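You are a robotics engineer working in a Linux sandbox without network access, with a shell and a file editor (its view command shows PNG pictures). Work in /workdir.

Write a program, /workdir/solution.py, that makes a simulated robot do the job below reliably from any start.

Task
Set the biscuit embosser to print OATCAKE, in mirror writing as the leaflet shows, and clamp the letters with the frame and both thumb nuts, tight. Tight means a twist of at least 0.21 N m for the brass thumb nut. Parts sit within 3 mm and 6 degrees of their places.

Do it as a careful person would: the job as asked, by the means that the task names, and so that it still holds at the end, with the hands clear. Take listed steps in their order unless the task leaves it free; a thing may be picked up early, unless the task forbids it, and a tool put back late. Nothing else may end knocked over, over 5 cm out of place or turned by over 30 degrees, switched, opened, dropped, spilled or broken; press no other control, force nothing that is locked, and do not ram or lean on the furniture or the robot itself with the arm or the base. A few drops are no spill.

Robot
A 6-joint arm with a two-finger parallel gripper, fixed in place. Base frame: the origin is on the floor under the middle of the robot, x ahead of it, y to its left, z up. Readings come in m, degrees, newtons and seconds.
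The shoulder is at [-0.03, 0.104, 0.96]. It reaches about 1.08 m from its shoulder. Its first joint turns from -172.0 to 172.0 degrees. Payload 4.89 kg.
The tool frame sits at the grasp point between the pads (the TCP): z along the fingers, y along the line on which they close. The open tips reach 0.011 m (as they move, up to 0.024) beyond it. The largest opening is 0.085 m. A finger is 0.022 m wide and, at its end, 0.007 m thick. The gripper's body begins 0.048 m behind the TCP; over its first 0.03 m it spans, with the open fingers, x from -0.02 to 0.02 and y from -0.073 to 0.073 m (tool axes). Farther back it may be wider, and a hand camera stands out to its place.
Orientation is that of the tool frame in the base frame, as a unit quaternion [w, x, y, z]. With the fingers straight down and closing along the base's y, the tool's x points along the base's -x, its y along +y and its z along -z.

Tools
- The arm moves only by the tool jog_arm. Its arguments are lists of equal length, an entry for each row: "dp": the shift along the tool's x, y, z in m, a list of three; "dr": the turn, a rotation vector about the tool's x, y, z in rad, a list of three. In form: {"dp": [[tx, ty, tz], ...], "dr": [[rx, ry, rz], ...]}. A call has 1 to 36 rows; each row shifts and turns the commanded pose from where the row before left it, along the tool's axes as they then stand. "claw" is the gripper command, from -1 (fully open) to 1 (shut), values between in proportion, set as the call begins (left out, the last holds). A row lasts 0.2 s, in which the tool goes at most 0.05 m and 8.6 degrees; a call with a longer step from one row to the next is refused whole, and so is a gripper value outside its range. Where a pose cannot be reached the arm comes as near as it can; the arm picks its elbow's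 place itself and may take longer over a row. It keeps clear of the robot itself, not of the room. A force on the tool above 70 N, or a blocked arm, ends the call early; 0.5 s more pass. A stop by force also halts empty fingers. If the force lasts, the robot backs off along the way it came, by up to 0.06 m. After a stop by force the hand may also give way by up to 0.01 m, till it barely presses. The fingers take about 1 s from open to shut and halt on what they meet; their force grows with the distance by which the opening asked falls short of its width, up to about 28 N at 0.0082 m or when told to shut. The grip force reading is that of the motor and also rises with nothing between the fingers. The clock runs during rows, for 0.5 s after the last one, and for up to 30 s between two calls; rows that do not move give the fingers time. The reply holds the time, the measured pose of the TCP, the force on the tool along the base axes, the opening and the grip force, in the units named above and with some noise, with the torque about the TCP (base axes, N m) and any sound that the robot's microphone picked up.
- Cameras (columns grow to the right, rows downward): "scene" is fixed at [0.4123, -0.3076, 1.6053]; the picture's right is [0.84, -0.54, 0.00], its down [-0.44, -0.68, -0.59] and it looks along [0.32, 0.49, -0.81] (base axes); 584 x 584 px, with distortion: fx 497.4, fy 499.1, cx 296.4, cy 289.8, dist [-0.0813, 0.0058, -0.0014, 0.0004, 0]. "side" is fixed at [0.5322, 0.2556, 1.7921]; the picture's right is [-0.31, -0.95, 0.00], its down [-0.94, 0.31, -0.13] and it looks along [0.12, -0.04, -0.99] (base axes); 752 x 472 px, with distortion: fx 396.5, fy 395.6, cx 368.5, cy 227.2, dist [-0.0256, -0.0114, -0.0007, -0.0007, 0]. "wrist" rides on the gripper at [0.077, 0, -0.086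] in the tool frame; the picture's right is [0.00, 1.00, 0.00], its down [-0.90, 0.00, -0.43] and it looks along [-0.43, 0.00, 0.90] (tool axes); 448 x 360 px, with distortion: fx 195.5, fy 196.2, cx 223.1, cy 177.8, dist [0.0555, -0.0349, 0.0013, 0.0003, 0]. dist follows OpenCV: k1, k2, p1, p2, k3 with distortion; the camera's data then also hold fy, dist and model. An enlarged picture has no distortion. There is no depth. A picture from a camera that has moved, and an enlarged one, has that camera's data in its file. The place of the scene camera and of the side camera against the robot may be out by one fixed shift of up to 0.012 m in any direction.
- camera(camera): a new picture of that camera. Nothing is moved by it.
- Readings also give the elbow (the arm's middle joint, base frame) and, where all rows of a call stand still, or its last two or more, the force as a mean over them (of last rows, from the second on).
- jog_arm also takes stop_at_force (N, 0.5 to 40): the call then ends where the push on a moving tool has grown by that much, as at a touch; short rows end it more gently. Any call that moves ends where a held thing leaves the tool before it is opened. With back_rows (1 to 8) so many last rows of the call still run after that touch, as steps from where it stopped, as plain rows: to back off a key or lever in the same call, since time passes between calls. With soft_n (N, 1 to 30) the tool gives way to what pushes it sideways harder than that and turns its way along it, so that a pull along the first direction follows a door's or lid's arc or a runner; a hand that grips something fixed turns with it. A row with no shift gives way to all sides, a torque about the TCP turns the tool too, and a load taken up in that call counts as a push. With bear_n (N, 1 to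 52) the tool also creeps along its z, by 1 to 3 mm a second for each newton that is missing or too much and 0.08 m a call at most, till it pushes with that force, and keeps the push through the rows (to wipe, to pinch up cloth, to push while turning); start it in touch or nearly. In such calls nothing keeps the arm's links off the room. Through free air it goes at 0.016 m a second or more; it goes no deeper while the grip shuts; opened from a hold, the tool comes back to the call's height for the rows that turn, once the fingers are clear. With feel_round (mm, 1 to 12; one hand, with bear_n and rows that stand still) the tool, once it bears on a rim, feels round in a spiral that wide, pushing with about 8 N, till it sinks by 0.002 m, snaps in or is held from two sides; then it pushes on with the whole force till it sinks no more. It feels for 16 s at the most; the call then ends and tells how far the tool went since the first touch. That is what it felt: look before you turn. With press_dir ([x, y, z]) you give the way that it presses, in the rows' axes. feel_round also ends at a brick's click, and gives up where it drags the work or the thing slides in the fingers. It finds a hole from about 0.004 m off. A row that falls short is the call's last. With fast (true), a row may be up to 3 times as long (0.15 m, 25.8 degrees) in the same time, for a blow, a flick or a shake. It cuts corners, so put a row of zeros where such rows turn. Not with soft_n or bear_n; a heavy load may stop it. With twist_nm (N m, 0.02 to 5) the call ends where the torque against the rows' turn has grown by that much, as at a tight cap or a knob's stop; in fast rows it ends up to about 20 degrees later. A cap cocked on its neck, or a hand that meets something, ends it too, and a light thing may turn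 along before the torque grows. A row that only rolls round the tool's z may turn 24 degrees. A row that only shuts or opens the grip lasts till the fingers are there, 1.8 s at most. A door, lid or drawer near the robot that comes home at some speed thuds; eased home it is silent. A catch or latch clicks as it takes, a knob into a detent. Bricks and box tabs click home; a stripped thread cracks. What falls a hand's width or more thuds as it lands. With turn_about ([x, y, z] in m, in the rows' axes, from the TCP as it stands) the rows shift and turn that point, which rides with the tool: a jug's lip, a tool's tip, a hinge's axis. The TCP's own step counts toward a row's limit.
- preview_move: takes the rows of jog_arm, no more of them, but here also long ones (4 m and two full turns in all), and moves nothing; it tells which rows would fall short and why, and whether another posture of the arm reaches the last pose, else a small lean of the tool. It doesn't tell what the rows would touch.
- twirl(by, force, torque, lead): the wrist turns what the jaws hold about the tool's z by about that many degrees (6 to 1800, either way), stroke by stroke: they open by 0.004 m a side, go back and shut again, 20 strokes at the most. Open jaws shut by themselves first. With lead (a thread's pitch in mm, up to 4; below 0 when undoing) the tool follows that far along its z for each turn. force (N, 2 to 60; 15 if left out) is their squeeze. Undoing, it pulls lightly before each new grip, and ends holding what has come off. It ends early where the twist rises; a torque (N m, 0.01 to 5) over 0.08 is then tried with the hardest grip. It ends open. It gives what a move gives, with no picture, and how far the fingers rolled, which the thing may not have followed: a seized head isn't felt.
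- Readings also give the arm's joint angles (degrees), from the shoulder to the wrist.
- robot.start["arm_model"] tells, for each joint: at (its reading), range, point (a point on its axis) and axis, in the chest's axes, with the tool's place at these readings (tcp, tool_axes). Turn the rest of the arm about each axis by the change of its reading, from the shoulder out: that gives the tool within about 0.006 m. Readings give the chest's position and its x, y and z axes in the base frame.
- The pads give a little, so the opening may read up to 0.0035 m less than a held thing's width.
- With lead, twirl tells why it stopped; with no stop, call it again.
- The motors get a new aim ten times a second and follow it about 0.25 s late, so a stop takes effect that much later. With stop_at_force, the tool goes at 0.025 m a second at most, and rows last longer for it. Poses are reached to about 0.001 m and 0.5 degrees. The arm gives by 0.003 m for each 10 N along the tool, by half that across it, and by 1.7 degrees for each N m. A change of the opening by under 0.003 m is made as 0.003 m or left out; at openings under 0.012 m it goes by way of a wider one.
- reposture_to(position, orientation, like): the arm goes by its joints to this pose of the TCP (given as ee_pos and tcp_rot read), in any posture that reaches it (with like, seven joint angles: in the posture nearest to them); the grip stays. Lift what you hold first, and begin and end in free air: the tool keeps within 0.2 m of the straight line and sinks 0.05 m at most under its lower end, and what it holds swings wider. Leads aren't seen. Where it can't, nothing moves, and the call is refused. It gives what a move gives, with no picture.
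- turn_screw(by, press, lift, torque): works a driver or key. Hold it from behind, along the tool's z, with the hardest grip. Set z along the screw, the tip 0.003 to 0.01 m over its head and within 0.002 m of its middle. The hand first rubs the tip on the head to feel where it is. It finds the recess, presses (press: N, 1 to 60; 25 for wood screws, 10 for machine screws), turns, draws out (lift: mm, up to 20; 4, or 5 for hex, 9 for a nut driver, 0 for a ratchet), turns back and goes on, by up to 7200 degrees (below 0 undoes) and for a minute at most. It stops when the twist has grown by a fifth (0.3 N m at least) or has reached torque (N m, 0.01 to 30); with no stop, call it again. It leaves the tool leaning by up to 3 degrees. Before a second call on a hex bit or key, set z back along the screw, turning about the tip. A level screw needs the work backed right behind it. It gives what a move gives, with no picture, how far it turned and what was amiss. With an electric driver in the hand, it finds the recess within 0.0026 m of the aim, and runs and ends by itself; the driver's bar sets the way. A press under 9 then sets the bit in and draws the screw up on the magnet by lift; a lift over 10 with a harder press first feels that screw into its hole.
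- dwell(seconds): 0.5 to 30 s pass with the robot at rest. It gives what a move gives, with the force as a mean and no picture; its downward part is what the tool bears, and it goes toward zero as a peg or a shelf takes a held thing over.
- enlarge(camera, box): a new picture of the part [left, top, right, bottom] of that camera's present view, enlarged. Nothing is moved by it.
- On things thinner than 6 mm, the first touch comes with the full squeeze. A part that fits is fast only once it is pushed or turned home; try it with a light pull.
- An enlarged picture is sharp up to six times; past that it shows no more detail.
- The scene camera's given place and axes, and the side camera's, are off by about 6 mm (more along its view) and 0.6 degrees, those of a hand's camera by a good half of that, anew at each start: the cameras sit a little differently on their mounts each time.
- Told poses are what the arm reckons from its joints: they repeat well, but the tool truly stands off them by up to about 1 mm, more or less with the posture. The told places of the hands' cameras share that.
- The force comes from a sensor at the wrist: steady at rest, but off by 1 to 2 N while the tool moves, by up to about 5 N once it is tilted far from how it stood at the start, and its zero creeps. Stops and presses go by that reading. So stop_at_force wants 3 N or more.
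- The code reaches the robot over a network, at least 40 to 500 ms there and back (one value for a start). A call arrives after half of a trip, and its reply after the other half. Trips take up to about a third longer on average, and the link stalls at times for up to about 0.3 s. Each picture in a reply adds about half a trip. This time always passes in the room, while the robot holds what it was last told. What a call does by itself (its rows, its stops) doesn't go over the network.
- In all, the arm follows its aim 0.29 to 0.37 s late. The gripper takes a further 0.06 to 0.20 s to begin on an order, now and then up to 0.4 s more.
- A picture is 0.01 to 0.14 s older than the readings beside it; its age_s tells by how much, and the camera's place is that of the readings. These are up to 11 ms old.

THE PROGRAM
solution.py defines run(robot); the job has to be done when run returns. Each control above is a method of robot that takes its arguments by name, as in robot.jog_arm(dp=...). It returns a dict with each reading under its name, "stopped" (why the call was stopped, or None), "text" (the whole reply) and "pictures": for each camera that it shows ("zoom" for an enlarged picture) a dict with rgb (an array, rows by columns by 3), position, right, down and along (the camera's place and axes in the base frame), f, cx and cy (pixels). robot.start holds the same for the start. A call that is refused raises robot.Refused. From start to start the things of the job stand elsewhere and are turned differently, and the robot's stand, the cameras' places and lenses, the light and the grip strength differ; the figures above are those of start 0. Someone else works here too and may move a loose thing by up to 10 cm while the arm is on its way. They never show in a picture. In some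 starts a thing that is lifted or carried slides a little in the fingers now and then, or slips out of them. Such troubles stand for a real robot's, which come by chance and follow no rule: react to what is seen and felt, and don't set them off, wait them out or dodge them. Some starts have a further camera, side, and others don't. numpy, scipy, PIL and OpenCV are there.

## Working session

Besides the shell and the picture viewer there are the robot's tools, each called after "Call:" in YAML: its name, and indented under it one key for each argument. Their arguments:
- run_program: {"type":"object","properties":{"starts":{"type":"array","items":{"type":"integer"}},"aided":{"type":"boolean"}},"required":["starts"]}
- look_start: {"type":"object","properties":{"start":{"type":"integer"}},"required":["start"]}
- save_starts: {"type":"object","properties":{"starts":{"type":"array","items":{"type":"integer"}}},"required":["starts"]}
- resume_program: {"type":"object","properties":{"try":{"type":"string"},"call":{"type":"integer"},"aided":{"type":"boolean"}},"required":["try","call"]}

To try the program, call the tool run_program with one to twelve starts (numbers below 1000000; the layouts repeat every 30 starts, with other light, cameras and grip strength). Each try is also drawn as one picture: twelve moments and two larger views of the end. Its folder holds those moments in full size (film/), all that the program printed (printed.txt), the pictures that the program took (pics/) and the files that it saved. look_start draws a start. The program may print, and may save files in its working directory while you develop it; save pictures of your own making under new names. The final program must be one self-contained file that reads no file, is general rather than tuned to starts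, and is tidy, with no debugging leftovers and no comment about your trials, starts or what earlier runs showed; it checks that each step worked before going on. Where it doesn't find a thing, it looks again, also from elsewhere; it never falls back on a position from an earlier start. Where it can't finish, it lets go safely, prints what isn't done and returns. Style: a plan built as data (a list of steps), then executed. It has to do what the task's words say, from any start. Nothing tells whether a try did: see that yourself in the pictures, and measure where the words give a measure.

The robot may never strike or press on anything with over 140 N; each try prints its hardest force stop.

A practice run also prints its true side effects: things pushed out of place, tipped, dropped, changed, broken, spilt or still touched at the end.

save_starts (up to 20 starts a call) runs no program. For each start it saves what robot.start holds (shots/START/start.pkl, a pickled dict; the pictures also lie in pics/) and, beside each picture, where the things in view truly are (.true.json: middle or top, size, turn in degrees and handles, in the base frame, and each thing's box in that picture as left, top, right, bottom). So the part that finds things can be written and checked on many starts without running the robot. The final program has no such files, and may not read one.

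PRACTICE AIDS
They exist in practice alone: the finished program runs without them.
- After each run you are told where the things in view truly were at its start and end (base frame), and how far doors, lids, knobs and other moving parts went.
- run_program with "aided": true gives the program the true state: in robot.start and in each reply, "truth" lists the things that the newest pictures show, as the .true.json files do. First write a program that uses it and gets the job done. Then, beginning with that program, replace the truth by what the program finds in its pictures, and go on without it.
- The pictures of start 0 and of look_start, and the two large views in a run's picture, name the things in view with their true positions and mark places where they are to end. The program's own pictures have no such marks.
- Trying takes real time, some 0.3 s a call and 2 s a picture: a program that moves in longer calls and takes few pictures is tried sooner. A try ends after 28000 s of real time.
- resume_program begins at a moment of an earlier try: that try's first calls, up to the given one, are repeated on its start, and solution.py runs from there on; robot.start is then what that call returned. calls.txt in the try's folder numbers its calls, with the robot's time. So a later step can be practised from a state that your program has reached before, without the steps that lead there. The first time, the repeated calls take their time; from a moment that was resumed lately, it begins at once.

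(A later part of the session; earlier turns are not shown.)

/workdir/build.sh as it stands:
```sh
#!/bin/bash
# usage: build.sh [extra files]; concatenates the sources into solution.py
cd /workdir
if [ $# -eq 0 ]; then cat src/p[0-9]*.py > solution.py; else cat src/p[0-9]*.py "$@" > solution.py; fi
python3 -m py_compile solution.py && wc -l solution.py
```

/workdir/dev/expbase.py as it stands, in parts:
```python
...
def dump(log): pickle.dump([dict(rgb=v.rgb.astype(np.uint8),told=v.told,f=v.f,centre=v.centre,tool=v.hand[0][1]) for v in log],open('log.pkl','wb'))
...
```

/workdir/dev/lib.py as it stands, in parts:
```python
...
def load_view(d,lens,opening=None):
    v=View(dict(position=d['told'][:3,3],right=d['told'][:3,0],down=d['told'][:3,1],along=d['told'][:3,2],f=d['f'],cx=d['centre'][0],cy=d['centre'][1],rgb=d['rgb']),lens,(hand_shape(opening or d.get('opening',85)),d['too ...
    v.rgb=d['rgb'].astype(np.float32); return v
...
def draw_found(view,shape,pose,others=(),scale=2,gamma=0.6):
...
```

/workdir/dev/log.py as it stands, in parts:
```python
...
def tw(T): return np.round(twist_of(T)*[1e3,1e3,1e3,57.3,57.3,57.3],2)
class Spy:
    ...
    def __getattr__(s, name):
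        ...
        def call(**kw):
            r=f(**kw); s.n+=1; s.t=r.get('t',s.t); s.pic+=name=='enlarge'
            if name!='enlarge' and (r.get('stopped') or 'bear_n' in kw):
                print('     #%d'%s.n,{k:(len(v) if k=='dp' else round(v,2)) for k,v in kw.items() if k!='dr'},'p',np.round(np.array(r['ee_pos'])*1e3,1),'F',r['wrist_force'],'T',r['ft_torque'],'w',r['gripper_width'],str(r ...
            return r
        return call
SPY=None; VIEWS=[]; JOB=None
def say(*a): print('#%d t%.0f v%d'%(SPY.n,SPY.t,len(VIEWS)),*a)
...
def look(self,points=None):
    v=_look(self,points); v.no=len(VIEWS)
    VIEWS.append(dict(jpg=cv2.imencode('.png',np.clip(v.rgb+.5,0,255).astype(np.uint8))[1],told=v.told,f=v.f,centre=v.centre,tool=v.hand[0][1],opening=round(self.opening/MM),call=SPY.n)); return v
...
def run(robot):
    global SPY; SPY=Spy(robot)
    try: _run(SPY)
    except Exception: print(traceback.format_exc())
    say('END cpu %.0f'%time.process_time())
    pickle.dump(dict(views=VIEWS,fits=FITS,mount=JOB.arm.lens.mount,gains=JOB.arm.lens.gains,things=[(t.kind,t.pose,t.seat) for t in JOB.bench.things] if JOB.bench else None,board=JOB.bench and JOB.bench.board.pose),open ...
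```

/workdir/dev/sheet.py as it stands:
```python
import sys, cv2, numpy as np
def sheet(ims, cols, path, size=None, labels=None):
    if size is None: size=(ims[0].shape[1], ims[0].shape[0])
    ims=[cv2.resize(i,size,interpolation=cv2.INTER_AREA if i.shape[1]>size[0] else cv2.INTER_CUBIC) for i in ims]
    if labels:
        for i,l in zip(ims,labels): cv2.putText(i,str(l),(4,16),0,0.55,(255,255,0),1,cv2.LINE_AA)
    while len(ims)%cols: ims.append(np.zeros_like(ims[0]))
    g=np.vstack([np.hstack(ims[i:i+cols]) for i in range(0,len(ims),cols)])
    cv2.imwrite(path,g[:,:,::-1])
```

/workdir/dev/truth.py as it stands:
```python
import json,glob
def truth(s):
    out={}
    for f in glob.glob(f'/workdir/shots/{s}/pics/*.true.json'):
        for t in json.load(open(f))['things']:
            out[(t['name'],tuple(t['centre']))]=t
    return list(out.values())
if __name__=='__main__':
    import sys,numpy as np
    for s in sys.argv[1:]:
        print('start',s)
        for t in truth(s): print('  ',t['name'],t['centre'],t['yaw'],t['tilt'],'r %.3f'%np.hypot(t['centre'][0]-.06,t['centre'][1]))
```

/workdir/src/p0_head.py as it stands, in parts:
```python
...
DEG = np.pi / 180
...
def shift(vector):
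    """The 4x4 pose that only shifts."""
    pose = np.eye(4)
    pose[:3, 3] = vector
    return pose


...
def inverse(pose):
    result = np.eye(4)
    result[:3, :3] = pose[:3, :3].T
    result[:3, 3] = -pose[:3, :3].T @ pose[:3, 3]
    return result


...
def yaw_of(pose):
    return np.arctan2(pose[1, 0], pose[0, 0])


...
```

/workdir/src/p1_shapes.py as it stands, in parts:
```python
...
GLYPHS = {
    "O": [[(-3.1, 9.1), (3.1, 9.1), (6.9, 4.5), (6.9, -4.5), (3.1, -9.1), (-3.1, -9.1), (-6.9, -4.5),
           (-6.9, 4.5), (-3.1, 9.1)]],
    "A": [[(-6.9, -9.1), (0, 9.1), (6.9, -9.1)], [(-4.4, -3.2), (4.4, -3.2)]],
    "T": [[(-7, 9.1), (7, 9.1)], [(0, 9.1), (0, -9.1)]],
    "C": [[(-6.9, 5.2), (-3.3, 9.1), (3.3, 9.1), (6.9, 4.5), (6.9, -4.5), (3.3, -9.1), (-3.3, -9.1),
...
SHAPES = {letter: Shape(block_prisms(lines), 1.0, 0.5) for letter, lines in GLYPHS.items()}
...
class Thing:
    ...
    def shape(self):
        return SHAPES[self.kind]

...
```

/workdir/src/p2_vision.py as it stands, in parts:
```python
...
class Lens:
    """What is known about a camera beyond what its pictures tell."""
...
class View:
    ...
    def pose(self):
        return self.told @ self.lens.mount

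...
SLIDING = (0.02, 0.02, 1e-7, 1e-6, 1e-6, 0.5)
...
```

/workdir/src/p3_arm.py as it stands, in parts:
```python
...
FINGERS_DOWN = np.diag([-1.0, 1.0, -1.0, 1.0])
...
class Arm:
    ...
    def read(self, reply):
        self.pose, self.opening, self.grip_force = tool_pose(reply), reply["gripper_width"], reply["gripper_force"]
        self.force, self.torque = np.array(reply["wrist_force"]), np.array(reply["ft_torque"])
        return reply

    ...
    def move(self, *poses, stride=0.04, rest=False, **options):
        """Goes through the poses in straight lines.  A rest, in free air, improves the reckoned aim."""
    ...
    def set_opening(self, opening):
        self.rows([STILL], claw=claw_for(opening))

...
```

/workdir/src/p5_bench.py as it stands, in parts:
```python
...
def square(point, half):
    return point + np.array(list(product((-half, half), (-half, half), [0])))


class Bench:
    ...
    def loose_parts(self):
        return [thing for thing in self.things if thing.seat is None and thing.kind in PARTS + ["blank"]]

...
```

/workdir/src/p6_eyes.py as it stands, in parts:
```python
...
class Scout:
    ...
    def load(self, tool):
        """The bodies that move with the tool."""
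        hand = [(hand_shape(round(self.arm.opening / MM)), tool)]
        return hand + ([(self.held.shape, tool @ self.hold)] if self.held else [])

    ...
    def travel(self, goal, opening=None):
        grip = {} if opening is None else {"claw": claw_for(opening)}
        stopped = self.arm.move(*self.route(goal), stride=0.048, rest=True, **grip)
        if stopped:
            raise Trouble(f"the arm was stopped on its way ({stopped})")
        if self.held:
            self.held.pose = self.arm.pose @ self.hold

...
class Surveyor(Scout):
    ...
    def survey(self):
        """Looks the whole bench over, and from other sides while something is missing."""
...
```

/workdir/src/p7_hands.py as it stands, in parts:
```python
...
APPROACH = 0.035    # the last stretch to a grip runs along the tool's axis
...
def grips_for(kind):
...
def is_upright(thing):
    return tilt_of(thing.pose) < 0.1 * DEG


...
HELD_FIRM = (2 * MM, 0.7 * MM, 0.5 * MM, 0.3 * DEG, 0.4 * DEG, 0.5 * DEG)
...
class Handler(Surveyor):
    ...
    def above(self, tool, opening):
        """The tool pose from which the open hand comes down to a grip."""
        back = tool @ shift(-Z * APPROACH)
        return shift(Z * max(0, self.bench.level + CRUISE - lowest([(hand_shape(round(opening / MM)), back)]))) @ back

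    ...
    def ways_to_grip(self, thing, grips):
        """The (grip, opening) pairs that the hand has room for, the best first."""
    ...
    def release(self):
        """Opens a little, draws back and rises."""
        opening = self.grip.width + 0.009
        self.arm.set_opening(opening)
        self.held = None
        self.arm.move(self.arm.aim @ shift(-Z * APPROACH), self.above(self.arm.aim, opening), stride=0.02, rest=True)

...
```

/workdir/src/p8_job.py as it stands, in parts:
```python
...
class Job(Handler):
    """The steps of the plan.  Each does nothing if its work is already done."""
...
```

```bash
cd /workdir; sed -n '112,147p' runs/016_start35/printed.txt | cut -c1-200; echo ======; sed -n '130,153p' runs/016_start6/printed.txt | cut -c1-200; echo =====;  sed -n '122,137p' runs/016_start14/printed.txt | cut -c1-200; echo ====; sed -n '38,60p' runs/016_start37/printed.txt | cut -c1-200
```

```text
       fit54 bed v [64, 65, 66] [ 1.53  0.25  0.   -0.    0.   -0.09] 0.67
#188 t342 v67 lower 0.026 0.003
     #192 {'dp': 17, 'stop_at_force': 6} p [866.5 150.1 811.8] F [0.2, -0.2, 0.1] T [0.03, 0.06, -0.03] w 0.052 stopped in row 10: the force on the tool changed by as much as was ask
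     #193 {'dp': 4, 'bear_n': 8} p [866.6 150.2 811.4] F [-1.0, 0.2, 6.0] T [-0.08, 0.18, -0.01] w 0.052 None
     #194 {'dp': 4, 'bear_n': 5, 'feel_round': 4} p [865.9 151.2 794.8] F [-0.1, 0.0, 0.2] T [-0.04, 0.01, 0.0] w 0.052 stopped in row 4: it sank and bears again, or is held from two sides; 
#194 t361 v67   lowered True [-0.68  0.83 -1.85  2.02 -1.39 -0.11] hold [ 0.59  1.04 -0.58 -0.25 -0.06 -0.16]
       fit55 frame v [67, 68, 69] [-0.52 -0.23  1.98 -0.84  0.18  0.06] 0.95
#199 t365 v70 put_nut 1
#199 t365 v70 pick nut grip(c0.0 w29) 0.045
       fit56 nut v [70] [ 0.69  0.15  0.   -0.   -0.    5.46] 0.93
       fit57 nut v [71] [-0.59  1.7   0.88 -0.11 -0.22  4.68] 0.97
       fit58 nut v [71] [-1.07  1.89  1.6  -0.05 -0.13  4.61] 0.96
       fit59 frame v [72, 73] [-0.69  0.22  0.    0.   -0.    0.05] 0.98
       fit60 stud v [72] [-0.81 -0.03  0.    0.    0.    0.  ] 0.77
#210 t385 v74 lower 0.013 0.004
     #214 {'dp': 10, 'stop_at_force': 6} p [866.   36.8 814.8] F [-0.1, -0.6, 0.0] T [-0.04, 0.02, -0.02] w 0.0292 stopped in row 10: the force on the tool changed by as much as was ask
#214 t395 v74   lowered True [-0.68  0.01 -1.08  0.04 -0.08  0.27] hold [-0.59  1.7   0.88 -0.1  -0.22  0.  ]
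#216 t398 v74 run_down 1
#216 t398 v74 measure_nut nut
       fit61 frame v [74, 75] [-3.34 -0.1   0.    0.   -0.   -0.14] 0.88
       fit62 nut v [74] [-0.1  -0.39  3.07  0.   -0.   26.32] 0.15
       fit63 nut v [74] [ 0.16 -0.86 -0.16  0.    0.    6.64] 0.23
Trouble at 'run the right nut down': a nut is not on its stud
#219 t400 v76 let_go
#220 t403 v76 survey
       fit64 board v [76, 77, 78] [-0.1   0.09  2.51  0.   -0.   -0.03] 0.68
       fit65 frame v [76, 77, 78] [ 0.6  -2.83 10.96  0.   -0.   -0.01] 0.93
       fit66 frame v [76, 77, 78] [ 0.6  -2.84 -0.99  0.   -0.   -0.01] 0.93
       fit67 frame v [76, 77, 78] [ 0.5  -2.22  9.25  3.48 -0.89 -0.2 ] 0.85
       fit68 frame v [76, 77, 78] [ 0.5  -2.22 -2.74  3.5  -0.89 -0.2 ] 0.85
       identify R [906.7 419.4 748.6] yaw -93.4 tilt 0.0 0.88 v [80, 81]
       identify L [816.  -50.8 748.6] yaw -81.4 tilt 0.0 0.92 v [82]
       identify nut [874.9  39.5 748.6] yaw 0.0 tilt 0.0 0.00 v [82]
#236 t430 v84 inspect 4
       identify nut [867.2  38.4 785. ] yaw 17.6 tilt 0.1 0.94 v [84, 85, 86, 87]
       identify nut [723.9 500.3 748.6] yaw -1.4 tilt 0.0 0.95 v [79]
======
#221 t336 v76 pick nut grip(c0.0 w29) 0.045
       fit59 nut v [76] [-0.39 -0.7   0.    0.   -0.    0.56] 0.91
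       fit60 nut v [77] [ 0.03  0.49  0.31 -0.09 -0.02 12.75] 1.00
       fit61 nut v [77] [ 0.15  0.64  0.51  0.01 -0.47  9.07] 0.99
       fit62 frame v [78, 79] [ 1.36 -0.56  0.    0.   -0.    0.24] 0.96
       fit63 stud v [78] [-0.51  0.9   0.    0.   -0.    0.  ] 0.68
#232 t353 v80 lower 0.013 0.004
     #236 {'dp': 10, 'stop_at_force': 6} p [802.4  62.9 816.4] F [0.0, 0.2, 0.1] T [-0.07, 0.05, 0.0] w 0.0281 stopped in row 10: the force on the tool changed by as much as was ask
#236 t360 v80   lowered True [-0.33 -0.51 -0.77 -0.03 -0.25  0.16] hold [ 0.03  0.49  0.31 -0.09 -0.03  0.  ]
#238 t363 v80 run_down 1
#238 t363 v80 measure_nut nut
       fit64 frame v [80, 81] [-4.11 -0.11  0.    0.   -0.   -0.16] 0.91
       fit65 nut v [80] [ -0.31  -0.47   2.13   0.    -0.   -13.32] 0.20
       fit66 nut v [80] [-0.48 -2.38 -0.15  0.   -0.    8.11] 0.89
#241 t365 v82   height 9.05
     #244 {'dp': 4, 'claw': 0.44, 'bear_n': 4} p [803.   64.2 810.3] F [-0.6, -0.8, 3.8] T [0.05, 0.04, 0.04] w 0.0299 None
     #247 {'dp': 4, 'claw': 0.44, 'bear_n': 4} p [803.1  64.9 809.3] F [3.2, 0.9, 1.9] T [0.0, 0.04, 0.05] w 0.0291 None
     #250 {'dp': 4, 'claw': 0.44, 'bear_n': 4} p [803.   64.7 808. ] F [4.2, 0.7, 2.9] T [-0.1, -0.01, 0.06] w 0.0276 None
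#300 t476 v82 measure_nut nut
       fit67 frame v [82, 83] [-8.99 -1.02  0.    0.   -0.   -0.37] 0.84
       fit68 nut v [82] [ 0.19  0.07 -0.83  0.    0.   19.92] 0.12
       fit69 nut v [82] [-0.35 -0.11  0.03 -0.   -0.   13.62] 0.16
Trouble at 'run the right nut down': a nut is not on its stud
#303 t478 v84 let_go
=====
       fit56 bed v [81, 82] [ 0.25  0.34 -0.   -0.   -0.   -0.12] 0.84
       fit57 C v [81] [-0.28 -0.08  0.   -0.   -0.    0.2 ] 0.94
#240 t405 v83 lay_frame
#240 t405 v83 pick frame grip(c0.0 w52) 0.068
       fit58 frame v [83, 84, 85] [ 0.03  0.06 -0.43  0.    0.   -0.02] 0.92
       fit59 frame v [86, 87, 88] [ 1.08  0.64 -0.23 -0.06 -0.16  0.29] 0.86
       fit60 frame v [86, 87, 88] [ 1.08  0.64 -0.28 -0.06 -0.21  0.29] 0.86
       fit61 bed v [89, 90, 91] [ 0.53 -0.35  0.    0.    0.    0.18] 0.75
#256 t423 v92 lower 0.026 0.003
     #260 {'dp': 17, 'stop_at_force': 6} p [920.9 206.8 811.6] F [-0.1, -0.7, 1.5] T [0.15, -0.04, 0.02] w 0.0521 stopped in row 10: the force on the tool changed by as much as was ask
     #261 {'dp': 4, 'bear_n': 8} p [920.9 206.8 811.5] F [-1.3, -0.5, 7.6] T [0.1, 0.05, 0.0] w 0.0521 None
     #262 {'dp': 4, 'bear_n': 5, 'feel_round': 4} p [919.7 207.3 794.4] F [0.2, -0.5, 1.6] T [0.05, 0.09, 0.08] w 0.0521 stopped in row 4: it sank and bears again, or is held from two sides; 
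#262 t438 v92   lowered True [-0.41  0.68 -0.88  2.32  0.85 -0.19] hold [ 1.08  0.64 -0.23 -0.06 -0.16  0.29]
       fit62 frame v [92, 93, 94] [-0.07  0.45  1.75  8.24  0.31 -0.06] 0.91
Trouble at 'lay the frame over the letters': the frame does not lie on the blocks' feet
#267 t441 v95 let_go
====
#59 t122 v26 pick A grip(c0.0 w26) 0.042
       fit15 A v [26] [ 0.08  0.53 -0.    0.   -0.   -0.36] 0.93
       fit16 A v [27] [ 0.98  0.26  0.33  0.01  0.32 -0.04] 0.19
       fit17 A v [27] [-1.92  0.22  5.02  0.01  3.25 -0.15] 0.68
       fit18 bed v [28, 29] [-0.32 -0.11  0.   -0.   -0.   -0.11] 0.81
#70 t146 v30 lower 0.008 0.003
     #74 {'dp': 8, 'stop_at_force': 6} p [827.4 128.3 805.6] F [0.8, 0.2, 1.5] T [-0.01, -0.02, 0.02] w 0.0259 stopped in row 3: the force on the tool changed by as much as was aske
#74 t155 v30   lowered False [ -0.58  -0.18 -12.51  -0.21  -0.17  -0.21] hold [-1.92  0.22  5.02  0.01  3.25 -0.15]
       fit19 A v [30] [-0.82  0.16  0.23 -0.    0.34 -0.  ] 0.62
       fit20 A v [30] [-1.05  0.17  0.2  -0.02  0.83  0.02] 0.59
       fit21 bed v [31, 32] [ 0.    0.2   0.   -0.   -0.   -0.03] 0.80
#79 t159 v33 lower 0.008 0.003
     #83 {'dp': 8, 'stop_at_force': 6} p [827.6 127.6 805.5] F [0.4, 1.4, 2.1] T [-0.18, -0.05, 0.04] w 0.0259 stopped in row 4: the force on the tool changed by as much as was aske
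#83 t168 v33   lowered False [ -0.63   0.22 -12.63   0.06  -0.2   -0.24] hold [-2.73  0.38  5.3   0.01  3.58 -0.15]
       fit22 A v [33] [ 0.55  0.16 -0.11  0.06  0.03 -0.21] 0.51
       fit23 A v [33] [-1.2   0.2   0.7  -0.07  1.81  0.08] 0.57
       fit24 bed v [34, 35] [ 0.16  0.17  0.   -0.   -0.   -0.01] 0.79
#88 t171 v36 lower 0.008 0.003
     #92 {'dp': 8, 'stop_at_force': 6} p [827.4 127.5 805.7] F [0.2, 0.6, 1.6] T [-0.07, -0.03, 0.03] w 0.0259 stopped in row 3: the force on the tool changed by as much as was aske
#92 t181 v36   lowered False [ -1.21   0.01 -12.69   0.12  -0.1    0.12] hold [-2.18  0.54  5.16  0.06  3.62 -0.37]
Trouble at 'set letter 2, A': the A would not go in
#93 t183 v36 let_go
#94 t184 v36 set_down
```

```bash
cd /workdir; cat dev/lib.py; cat dev/data.py
```

```text
import glob
for _f in sorted(glob.glob('/workdir/src/p[0-9]*.py')):
    exec(compile(open(_f).read(), _f, 'exec'))
import pickle, time, json
from sheet import sheet
def draw(view, shape, pose, others=(), scale=2):
    im = cv2.resize(np.clip(view.rgb,0,255).astype(np.uint8), None, fx=scale, fy=scale, interpolation=cv2.INTER_CUBIC)
    o = Outline(view, shape, pose, others)
    if len(o.points):
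        for (u,v),w in zip(view.project(apply(pose,o.points)), o.weights):
            cv2.circle(im, (int(((u+.5)*scale-.5)*16), int(((v+.5)*scale-.5)*16)), 14, (0,255,0) if w>0.5 else (255,0,255), -1, cv2.LINE_AA, 4)
    return im
def show(T): return '%s yaw %.2f tilt %.2f'%(np.round(T[:3,3]*1e3,2), yaw_of(T)/DEG, tilt_of(T)/DEG)
def load_view(d,lens,opening=None):
    v=View(dict(position=d['told'][:3,3],right=d['told'][:3,0],down=d['told'][:3,1],along=d['told'][:3,2],f=d['f'],cx=d['centre'][0],cy=d['centre'][1],rgb=d['rgb']),lens,(hand_shape(opening or d.get('opening',85)),d['tool']))
    v.rgb=d['rgb'].astype(np.float32); return v
def tw(T): return np.round(twist_of(T)*[1e3,1e3,1e3,57.3,57.3,57.3],2)
def draw_found(view,shape,pose,others=(),scale=2,gamma=0.6):
    im=cv2.resize((255*(np.clip(view.rgb,0,255)/255)**gamma).astype(np.uint8),None,fx=scale,fy=scale,interpolation=cv2.INTER_CUBIC)
    o=Outline(view,shape,pose,others)
    if len(o.points):
        o.search(pose,0.5*MM); m=o.residuals(pose)[0]
        allowed=max(1.0,0.3*MM/np.median(view.pixel_size(apply(pose,o.points))))
        for (u,v),t,mm in zip(view.project(apply(pose,o.points)),o.trust,m):
            cv2.circle(im,(int(((u+.5)*scale-.5)*16),int(((v+.5)*scale-.5)*16)),24,(0,255,0) if t>0.5 and abs(mm)<allowed else (255,255,0) if t>0.5 else (0,120,255),-1,cv2.LINE_AA,4)
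    return im
import sys; sys.path.insert(0,'/workdir/dev')
from lib import *
from truth import truth
RUNS=sorted(glob.glob('/workdir/runs/01[345]_*/log.pkl'),key=lambda r:int(r.split('start')[1].split('/')[0])%30)
def load(r):
    D=pickle.load(open(r,'rb')); lens=Lens(); V={}
    for d in D['log']: V.setdefault(d['tag'],[]).append(load_view(d,lens))
    return int(r.split('start')[1].split('/')[0]),lens,V,D['truth']
def kind_of(n): return {'embosser bed':'bed','clamp frame':'frame','brass thumb nut':'nut'}.get(n) or n.split()[1].upper()
def calibrated(r):
    s,lens,V,T=load(r); C=pickle.load(open(f'/tmp/cal{s}.pkl','rb')); lens.gains=C['gains']; lens.mount=C['mount']
    return s,lens,V,T,C
```

```bash
cd /workdir; cat dev/sheet.py; cat > dev/run.py <<'EOF'
import sys; sys.path.insert(0,'/workdir/dev')
from lib import *
class Run:
    def __init__(s,name):
        s.dir=glob.glob('/workdir/runs/'+name)[0]; s.D=pickle.load(open(s.dir+'/dev.pkl','rb')); s.lens=Lens(); s.lens.mount=s.D['mount']; s.lens.gains=s.D['gains']; s.fits=s.D['fits']
    def view(s,i):
        d=dict(s.D['views'][i]); d['rgb']=cv2.imdecode(d['jpg'],1); return load_view(d,s.lens)
    def fit(s,n):
        f=s.fits[n]; return f['kind'],f['guess'],f['pose'],[s.view(i) for i in f['views']],[(SHAPES[k],p) for k,p in f['others']]
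    def pics(s,n,which='pose',pose=None,scale=2):
        k,g,p,V,O=s.fit(n); p=pose if pose is not None else p if which=='pose' else g
        return [draw_found(v,SHAPES[k],p,O,scale) for v in V]
def save(ims,cols=2,name='/workdir/dev/a.png'):
    h=max(i.shape[0] for i in ims); w=max(i.shape[1] for i in ims); rows=-(-len(ims)//cols)
    S=np.zeros((rows*h,cols*w,3),np.uint8)
    for n,i in enumerate(ims): S[n//cols*h:n//cols*h+i.shape[0],n%cols*w:n%cols*w+i.shape[1]]=i
    cv2.imwrite(name,S[...,::-1])
if __name__=='__main__':
    R=Run(sys.argv[1]); ims=[]
    for a in sys.argv[2:]:
        if a[0]=='v': ims.append(cv2.resize(np.uint8(R.view(int(a[1:])).rgb),None,fx=1.5,fy=1.5))
        elif a[0]=='g': ims+=R.pics(int(a[1:]),'guess',scale=1.5)
        else: ims+=R.pics(int(a),scale=1.5)
    save(ims,2 if len(ims)<5 else 3)
EOF
python3 dev/run.py 016_start35 g61 61
```

```text
import sys, cv2, numpy as np
def sheet(ims, cols, path, size=None, labels=None):
    if size is None: size=(ims[0].shape[1], ims[0].shape[0])
    ims=[cv2.resize(i,size,interpolation=cv2.INTER_AREA if i.shape[1]>size[0] else cv2.INTER_CUBIC) for i in ims]
    if labels:
        for i,l in zip(ims,labels): cv2.putText(i,str(l),(4,16),0,0.55,(255,255,0),1,cv2.LINE_AA)
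    while len(ims)%cols: ims.append(np.zeros_like(ims[0]))
    g=np.vstack([np.hstack(ims[i:i+cols]) for i in range(0,len(ims),cols)])
    cv2.imwrite(path,g[:,:,::-1])
```

View /workdir/dev/a.png

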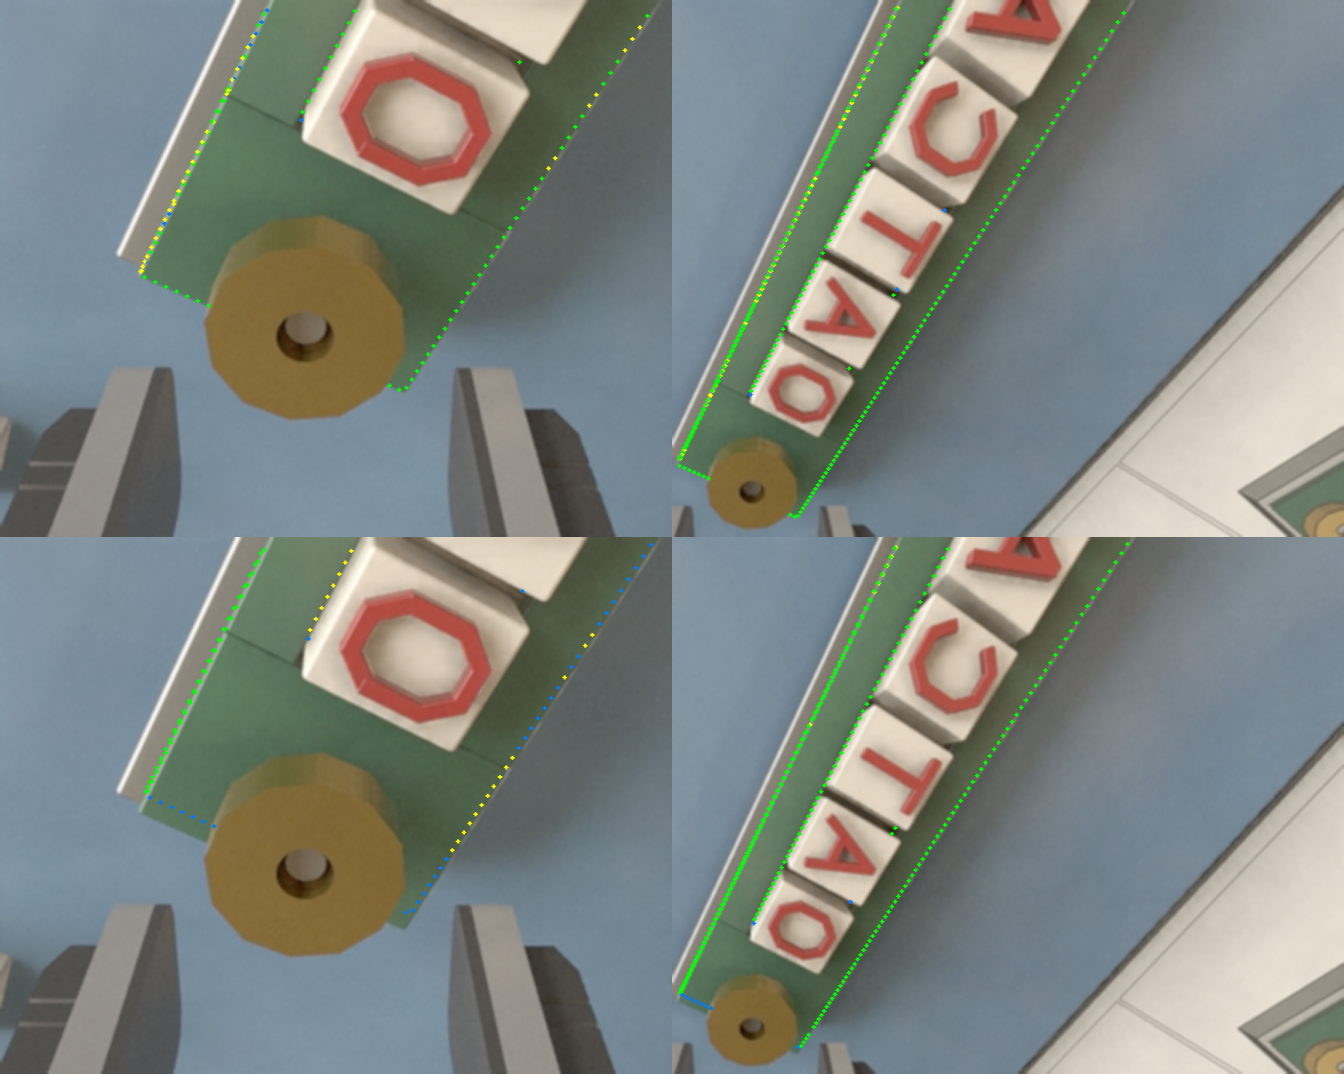

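```bash
cd /workdir; python3 dev/run.py 016_start37 g16 17 19 22; grep -h lowered runs/016_*/printed.txt | cut -c1-170
```

```text
#107 t204 v43   lowered True [-0.34  0.23  0.15 -0.09 -0.12 -0.12] hold [-2.28  1.4  -0.1  -0.16 -0.18  0.06]
#126 t233 v49   lowered True [-0.17 -0.14 -1.5  -0.02  0.02  0.25] hold [0.39 0.63 1.65 0.05 0.78 0.08]
#159 t287 v57   lowered True [-0.15 -0.11 -0.39 -0.04 -0.1   0.16] hold [-0.19 -0.6   0.24 -0.06 -0.34  0.19]
#178 t317 v63   lowered True [-0.41  0.23 -0.36  0.07  0.08 -0.02] hold [-1.1   0.38 -4.48  0.07  0.81  0.13]
#198 t347 v69   lowered True [-0.34  0.32 -0.15  0.21  0.12 -0.17] hold [-1.04  1.22 -0.3   0.15 -0.48 -0.27]
#217 t376 v75   lowered True [-0.43  0.57 -0.38  0.09 -0.07 -0.05] hold [ 0.86  1.57  0.74 -0.25 -0.05 -0.04]
#236 t402 v81   lowered True [-0.41  0.69  0.22  0.14 -0.08  0.04] hold [ 0.11  1.66  0.13 -0.23 -0.16 -0.08]
#262 t438 v92   lowered True [-0.41  0.68 -0.88  2.32  0.85 -0.19] hold [ 1.08  0.64 -0.23 -0.06 -0.16  0.29]
#328 t562 v122   lowered True [-1.12 -1.65 -2.47 -1.82 -4.93 -1.58] hold [-0.16  1.14 -0.12 -0.06 -0.22  0.07]
#49 t104 v20   lowered True [-0.71 -0.46 -0.84 -0.36  0.25 -0.26] hold [-0.67  1.35  0.78 -0.05 -0.16 -0.07]
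#68 t136 v26   lowered True [-0.13  0.52 -1.07 -0.07  0.06 -0.03] hold [-1.11  1.54  1.21 -0.18 -0.19 -0.1 ]
#89 t175 v32   lowered True [ 0.48  0.07 -0.88 -0.03 -0.09  0.33] hold [-1.44 -1.1   0.81  0.19 -0.41 -0.02]
#109 t213 v38   lowered True [-0.52  0.21 -0.1  -0.17 -0.1  -0.12] hold [ 1.04  1.21  0.74 -0.26 -0.15 -0.24]
#129 t250 v44   lowered True [ 0.63 -0.19 -0.67  0.12 -0.11 -0.02] hold [-1.34  1.49  1.21 -0.04 -0.19 -0.42]
#148 t285 v50   lowered True [-0.1   0.55 -0.35 -0.16 -0.01 -0.02] hold [ 0.52  0.95  1.29 -0.24 -0.23  0.02]
#168 t321 v56   lowered True [ 0.38  0.08 -2.08 -0.01  0.02 -0.05] hold [ 0.46  1.01  0.52 -0.25 -0.27 -0.14]
#194 t361 v67   lowered True [-0.68  0.83 -1.85  2.02 -1.39 -0.11] hold [ 0.59  1.04 -0.58 -0.25 -0.06 -0.16]
#214 t395 v74   lowered True [-0.68  0.01 -1.08  0.04 -0.08  0.27] hold [-0.59  1.7   0.88 -0.1  -0.22  0.  ]
#273 t516 v94   lowered True [-0.86 -0.24 -0.59  0.2  -0.07  0.01] hold [-0.18  1.61  0.69 -0.19 -0.14  0.  ]
#55 t119 v24   lowered True [-0.01 -0.02 -0.29 -0.18 -0.06  0.33] hold [ 2.89 -0.32  0.25  0.21 -0.22 -0.09]
#74 t155 v30   lowered False [ -0.58  -0.18 -12.51  -0.21  -0.17  -0.21] hold [-1.92  0.22  5.02  0.01  3.25 -0.15]
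#83 t168 v33   lowered False [ -0.63   0.22 -12.63   0.06  -0.2   -0.24] hold [-2.73  0.38  5.3   0.01  3.58 -0.15]
#92 t181 v36   lowered False [ -1.21   0.01 -12.69   0.12  -0.1    0.12] hold [-2.18  0.54  5.16  0.06  3.62 -0.37]
#143 t291 v54   lowered True [-0.12 -0.13 -0.06 -0.06 -0.05  0.02] hold [ 0.69  0.14  0.43  0.11 -0.37 -0.03]
#176 t352 v62   lowered True [-0.06  0.05  0.05  0.01  0.04 -0.16] hold [-0.75  0.17 -0.17 -0.11  0.19 -0.18]
#196 t388 v68   lowered True [-0.35  0.06  0.26 -0.04 -0.07  0.16] hold [ 2.15  0.11 -0.4  -0.06  0.23 -0.13]
#229 t456 v76   lowered True [-0.29 -0.42  0.35  0.08  0.11 -0.27] hold [ 1.49  0.37  0.01 -0.16  0.34  0.05]
#262 t524 v84   lowered True [ 0.05 -0.49 -0.11 -0.   -0.   -0.1 ] hold [ 2.45 -0.12 -0.14 -0.15  0.39 -0.19]
#281 t560 v90   lowered True [-0.39 -0.3   0.11 -0.04  0.    0.11] hold [ 1.71 -0.25 -0.34 -0.13  0.06 -0.01]
#305 t595 v101   lowered True [ 0.04 -0.43 -0.25 -0.01 -0.16 -0.04] hold [ 0.73  0.04  0.86 -0.27  0.2  -0.09]
#325 t628 v108   lowered True [-0.36 -0.26 -0.62  0.1  -0.08  0.04] hold [ 1.56 -0.4   0.36  0.04 -0.07 -0.  ]
#442 t884 v118   lowered True [ 0.13  0.52  0.07 -0.02 -0.02  0.16] hold [ 0.2   0.05  0.96 -0.04 -0.11  0.  ]
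#70 t124 v26   lowered True [-0.23 -0.27 -0.17  0.02 -0.1   0.11] hold [-2.29  0.2  -0.04 -0.06  0.34 -0.19]
#90 t153 v32   lowered True [-0.27 -0.28 -0.14  0.11 -0.24 -0.15] hold [-1.16  0.19  0.21 -0.11 -0.24 -0.27]
#111 t184 v38   lowered True [ 0.97 -1.06 -0.84 -0.81  1.26 -0.04] hold [ 1.    0.08  0.12  0.01  0.03 -0.17]
#131 t211 v44   lowered True [-0.79 -0.49 -1.48  0.13 -0.24  0.02] hold [ 0.67 -0.21 -5.25 -0.21  0.49 -0.14]
#151 t240 v50   lowered True [-0.37  0.34 -0.67 -0.01 -0.12 -0.  ] hold [-1.73  0.07  0.75 -0.01 -0.04 -0.01]
#170 t271 v56   lowered True [-0.18  0.08 -1.13 -0.07  0.07 -0.2 ] hold [-0.96  0.36  0.21 -0.15  0.34 -0.09]
#190 t299 v62   lowered True [-0.41 -0.34 -0.59  0.12  0.01  0.18] hold [-0.33 -0.13 -0.04 -0.12 -0.15 -0.09]
#216 t333 v73   lowered True [ 0.41  1.7  -1.05  2.64  4.15 -0.48] hold [-0.04  0.21 -0.43 -0.02 -0.17 -0.01]
#236 t360 v80   lowered True [-0.33 -0.51 -0.77 -0.03 -0.25  0.16] hold [ 0.03  0.49  0.31 -0.09 -0.03  0.  ]
```

View /workdir/dev/a.png

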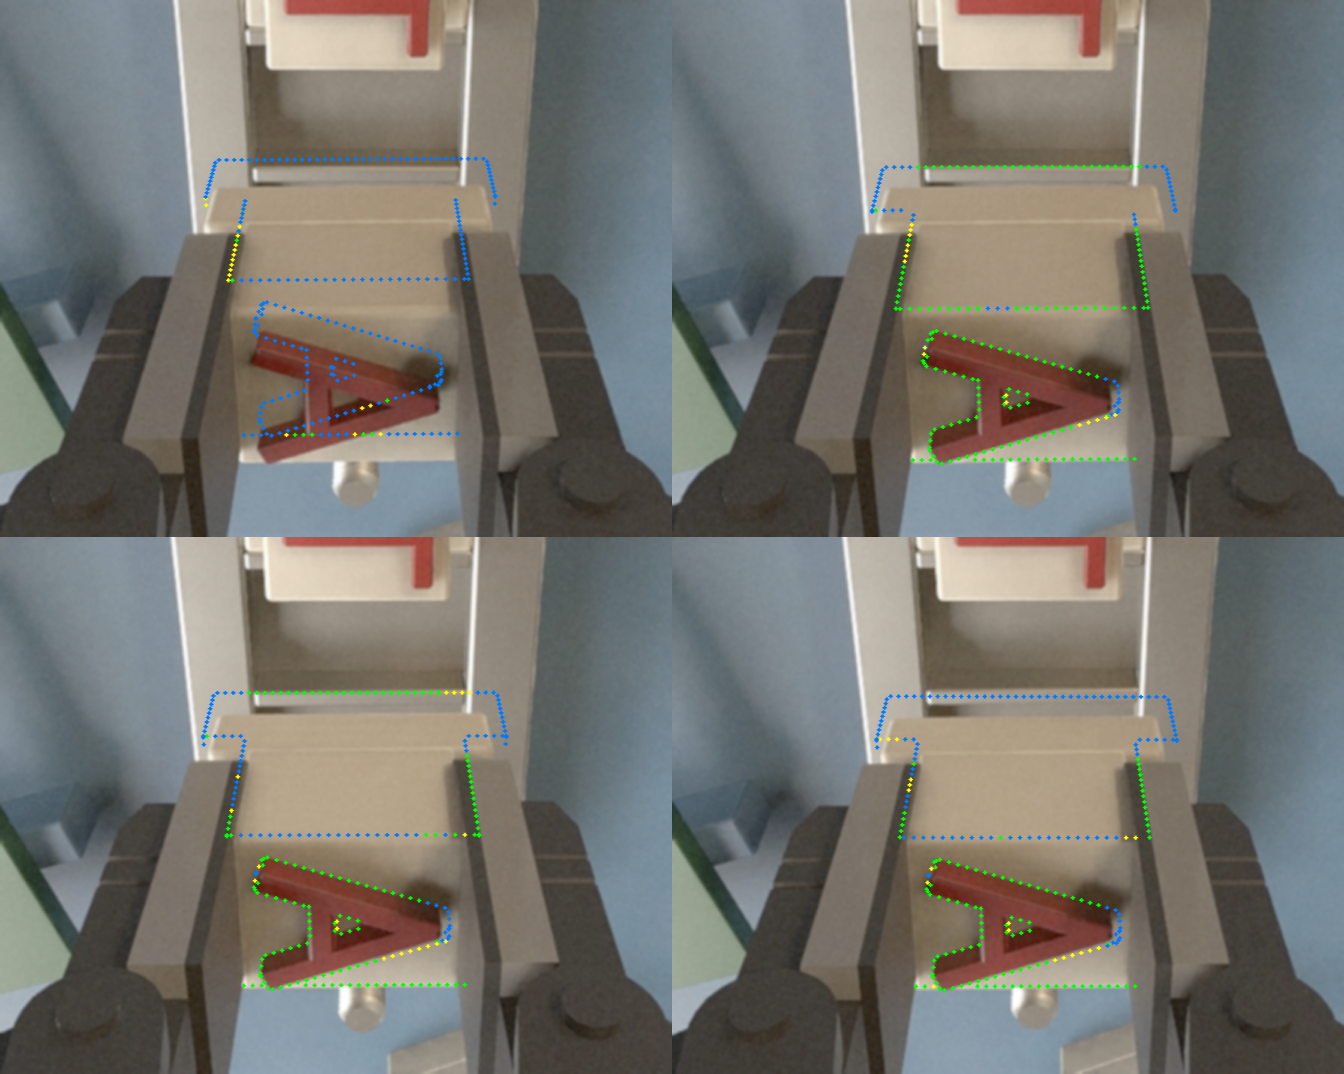

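```bash
cd /workdir; cat dev/truth.py; cat > dev/k1.py <<'EOF'
from run import *
from truth import truth
import re
for s in (37,6,35,14):
    R=Run(f'016_start{s}'); T=truth(s%30)
    print(s,'mount',tw(R.lens.mount))
    for n,f in enumerate(R.fits):
        if f['kind'] in GLYPHS and len(f['views'])==1 and f['rest'] and f['rest'][0]==SLIDING and f['pose'][2,3]<0.755 and len(f['rest'])==1:
            v=R.D['views'][f['views'][0]]
            p=f['pose'][:3,3]; t=min(T,key=lambda t:np.linalg.norm(np.array(t.get('middle',t.get('top')))[:2]-p[:2]))
            e=p-np.array(t['middle']); e[2]=0
            if np.linalg.norm(e)<0.008:
                h=[g for g in R.fits[n+1:n+3]]
                print('  ',n,f['kind'],'err base',np.round(e*1e3,1),'tool',np.round(v['tool'][:3,:3].T@e*1e3,1),'next hold in tool',[np.round(R.D['views'][g['views'][0]]['tool'][:3,:3].T@(g['pose'][:3,3]-g['guess'][:3,3])*1e3,1).tolist() for g in h], 'toolyaw %.0f'%(yaw_of(v['tool']@FINGERS_DOWN)/DEG))
EOF
cd dev; python3 k1.py
```

```text
import json,glob
def truth(s):
    out={}
    for f in glob.glob(f'/workdir/shots/{s}/pics/*.true.json'):
        for t in json.load(open(f))['things']:
            out[(t['name'],tuple(t['centre']))]=t
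    return list(out.values())
if __name__=='__main__':
    import sys,numpy as np
    for s in sys.argv[1:]:
        print('start',s)
        for t in truth(s): print('  ',t['name'],t['centre'],t['yaw'],t['tilt'],'r %.3f'%np.hypot(t['centre'][0]-.06,t['centre'][1]))
37 mount [2.24 0.33 4.59 0.21 0.46 0.25]Traceback (most recent call last):
  File "/workdir/dev/k1.py", line 10, in <module>
    p=f['pose'][:3,3]; t=min(T,key=lambda t:np.linalg.norm(np.array(t.get('middle',t.get('top')))[:2]-p[:2]))
                         ~~~^^^^^^^^^^^^^^^^^^^^^^^^^^^^^^^^^^^^^^^^^^^^^^^^^^^^^^^^^^^^^^^^^^^^^^^^^^^^^^^^^
  File "/workdir/dev/k1.py", line 10, in <lambda>
    p=f['pose'][:3,3]; t=min(T,key=lambda t:np.linalg.norm(np.array(t.get('middle',t.get('top')))[:2]-p[:2]))
                                                           ~~~~~~~~~~~~~~~~~~~~~~~~~~~~~~~~~~~~~~^^^^
IndexError: too many indices for array: array is 0-dimensional, but 1 were indexed
```

```bash
cd /workdir/dev; sed -i "s/t.get('middle',t.get('top'))/t['centre']/; s/t\['middle'\]/t['centre']/" k1.py; python3 k1.py; python3 -c "
from truth import *
print(truth(7)[:2])"
```

```text
37 mount [2.24 0.33 4.59 0.21 0.46 0.25]
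   9 T err base [-0.3 -1.4  0. ] tool [ 1.5  0.1 -0. ] next hold in tool [[-2.9, -0.3, -0.2], [1.4, -0.8, -4.3]] toolyaw 79
   15 A err base [-0.8 -1.1  0. ] tool [ 1.4 -0.   0. ] next hold in tool [[-1.0, 0.3, -0.3], [1.9, 0.2, -5.0]] toolyaw 52
   39 O err base [-0.6 -1.7  0. ] tool [-1.  -1.5  0.2] next hold in tool [[0.8, -0.8, -0.1], [0.1, 0.3, -0.0]] toolyaw -54
   47 E err base [-0.9 -1.8  0. ] tool [-1.5 -1.3 -0. ] next hold in tool [[2.1, -0.1, 0.4], [2.1, -0.1, 0.4]] toolyaw -73
   61 A err base [-0.7 -1.4  0. ] tool [-1.3 -0.9  0.2] next hold in tool [[0.2, -0.7, -0.0], [-0.2, 0.3, 0.0]] toolyaw -80
   69 C err base [-0.6 -1.8  0. ] tool [-1.3 -1.4 -0. ] next hold in tool [[1.7, 0.2, 0.3], [1.7, 0.2, 0.5]] toolyaw -61
6 mount [0.03 1.13 2.25 0.37 0.05 0.14]
   10 T err base [0.5 1.2 0. ] tool [-0.9  1.   0.1] next hold in tool [[-0.8, 1.0, 0.1], [-0.6, -0.3, -0.0]] toolyaw 21
   18 A err base [1.  1.3 0. ] tool [-1.4  0.8 -0. ] next hold in tool [[1.2, 0.2, -0.2], [1.5, 0.3, -0.9]] toolyaw 23
   24 O err base [0.3 0.5 0. ] tool [ 0.2  0.5 -0. ] next hold in tool [[1.0, -0.1, -0.1], [1.0, -0.1, -0.2]] toolyaw -58
   30 E err base [0.3 0.7 0. ] tool [0.6 0.5 0. ] next hold in tool [[0.8, -0.0, 2.4], [-0.7, -0.2, 5.2]] toolyaw -66
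   36 K err base [0.  0.7 0. ] tool [0.7 0.2 0. ] next hold in tool [[-1.7, -0.1, -0.7], [-1.6, -0.1, -1.1]] toolyaw -80
   42 A err base [0.2 0.7 0. ] tool [ 0.6  0.4 -0. ] next hold in tool [[-1.0, -0.4, -0.2], [-0.9, -0.3, -0.5]] toolyaw -68
   48 C err base [0.8 1.1 0. ] tool [-0.7  1.1  0. ] next hold in tool [[0.3, -0.1, 0.0], [0.4, -0.1, -0.1]] toolyaw -3
35 mount [ 3.85 -0.55  1.54 -0.22  0.25 -0.14]
   9 T err base [ 1.5 -0.9  0. ] tool [-1.5  0.8  0. ] next hold in tool [[0.7, 1.3, -0.8], [1.1, 1.4, -1.7]] toolyaw -58
   15 A err base [ 1.6 -0.9  0. ] tool [-1.6  0.9 -0. ] next hold in tool [[1.1, 1.5, -1.2], [1.4, 1.6, -2.0]] toolyaw -59
   21 O err base [ 2.2 -0.1  0. ] tool [-2.2 -0.2  0. ] next hold in tool [[1.1, -1.0, -0.2], [1.4, -1.1, -0.8]] toolyaw 3
   27 E err base [ 1.7 -1.   0. ] tool [-1.9  0.6 -0. ] next hold in tool [[1.0, -1.2, -0.7], [1.4, -1.2, -1.4]] toolyaw -49
   33 K err base [ 2.2 -0.3  0. ] tool [-2.2 -0.3 -0. ] next hold in tool [[1.3, 1.5, -1.2], [1.7, 1.6, -2.1]] toolyaw 1
   39 A err base [1.8 0.5 0. ] tool [-1.4 -1.2  0. ] next hold in tool [[0.5, -0.9, -1.3], [1.3, -1.0, -2.9]] toolyaw 58
   45 C err base [1.9 0.  0. ] tool [-1.6 -1.  -0. ] next hold in tool [[0.5, -1.0, -0.5], [0.8, -1.1, -1.1]] toolyaw 34
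14 mount [-2.51 -1.61 -7.99  0.39  0.01 -0.05]
   12 T err base [1.3 0.7 0. ] tool [-1.5  0.   0.3] next hold in tool [[-0.5, 1.0, 0.0], [-0.6, -0.0, 0.0]] toolyaw 27
   20 A err base [1.  0.8 0. ] tool [-1.   0.9  0. ] next hold in tool [[-0.0, -0.5, -0.8], [0.4, -0.6, -1.7]] toolyaw -6
   26 O err base [1.  0.6 0. ] tool [-1.1  0.3  0.2] next hold in tool [[-0.5, 1.1, 0.0], [-0.0, -0.2, 0.0]] toolyaw 12
   34 E err base [0.9 0.9 0. ] tool [-0.5  1.2 -0. ] next hold in tool [[0.9, -0.3, 2.1], [-1.1, -0.4, 4.5]] toolyaw -26
   46 A err base [1.  0.8 0. ] tool [0.9 0.9 0. ] next hold in tool [[-0.9, 1.6, -0.7], [-0.5, 1.5, -1.6]] toolyaw -100
   52 C err base [1.  0.5 0. ] tool [ 0.2  1.1 -0. ] next hold in tool [[-0.1, 1.7, -0.1], [-0.0, 1.6, -0.5]] toolyaw -74
[{'name': 'embosser bed', 'centre': [0.844, 0.179, 0.774], 'size': [0.26, 0.06, 0.048], 'yaw': 73.0, 'tilt': 0, 'foot_top_z': [0.75, 0.798], 'box': [196, 241, 306, 348]}, {'name': 'letter o block', 'centre': [0.958, 0.172, 0.766], 'size': [0.022, 0.036, 0.031], 'yaw': 127.0, 'tilt': 0, 'foot_top_z': [0.75, 0.781], 'box': [193, 262, 213, 282]}]
```

```bash
cd /workdir; python3 - <<'EOF'
s=open('dev/log.py').read()
s=s.replace("r=f(**kw); s.n+=1;","r=f(**kw); s.n+=1; CALLS.append(dict(name=name,kw=kw,**{k:r.get(k) for k in ('t','ee_pos','tcp_rot','wrist_force','ft_torque','gripper_width','gripper_force','stopped','text','joint angles')}));")
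s=s.replace("SPY=None;","SPY=None; CALLS=[];").replace("pickle.dump(dict(views=VIEWS,","pickle.dump(dict(calls=CALLS,views=VIEWS,")
open('dev/log.py','w').write(s)
EOF
cat > dev/exp6.py <<'EOF'

def _run(robot):
    job=Job(robot); job.survey(); arm=job.arm
    def meas(tag,thing,guess,play=SLIDING):
        v=arm.look(square(guess[:3,3]+Z*0.015,0.032))
        DEPTH[0]+=1; p,sc=fit(thing.shape,guess,[v],(),play,(4,2,1,0.6)); DEPTH[0]-=1
        print('  MEAS',tag,'block',np.round(p[:3,3]*1e3,2),'d',np.round((p[:3,3]-guess[:3,3])*1e3,2),'%.2f'%sc,'tool',np.round(arm.pose[:3,3]*1e3,2),'aim err',tw(inverse(arm.aim)@arm.pose),'cam',tw(inverse(arm.pose@arm.camera)@v.told))
        return p
    n=0
    for thing in job.bench.loose_parts():
        if thing.kind not in 'TEC' or not is_upright(thing): continue
        ways=job.ways_to_grip(thing,[g for g in grips_for(thing.kind) if g.cost==0])
        if not ways: continue
        grip,opening=ways[0]; print(thing.kind,'yaw',yaw_of(thing.pose@grip.tool@FINGERS_DOWN)/DEG)
        job.travel(job.above(thing.pose@grip.tool,opening),opening)
        thing.pose=meas('hover',thing,thing.pose); tool=thing.pose@grip.tool
        arm.move(tool@shift(-Z*APPROACH),rest=True); meas('approach',thing,thing.pose)
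        arm.move(tool,stride=0.005,stop_at_force=6); meas('down',thing,thing.pose)
        arm.set_opening(0); meas('closed',thing,thing.pose)
        hold=inverse(arm.pose)@thing.pose
        arm.move(shift(Z*0.012)@arm.aim,stride=0.004); meas('up',thing,arm.pose@hold,HELD_FIRM)
        arm.move(shift(Z*0.04)@arm.aim,stride=0.02,rest=True); meas('up2',thing,arm.pose@hold,HELD_FIRM)
        arm.move(tool,stride=0.005,stop_at_force=6); meas('back',thing,thing.pose)
        job.grip=grip; job.release(); meas('after',thing,thing.pose)
EOF
./build.sh dev/log.py dev/exp6.py
```

```text
1828 solution.py
```

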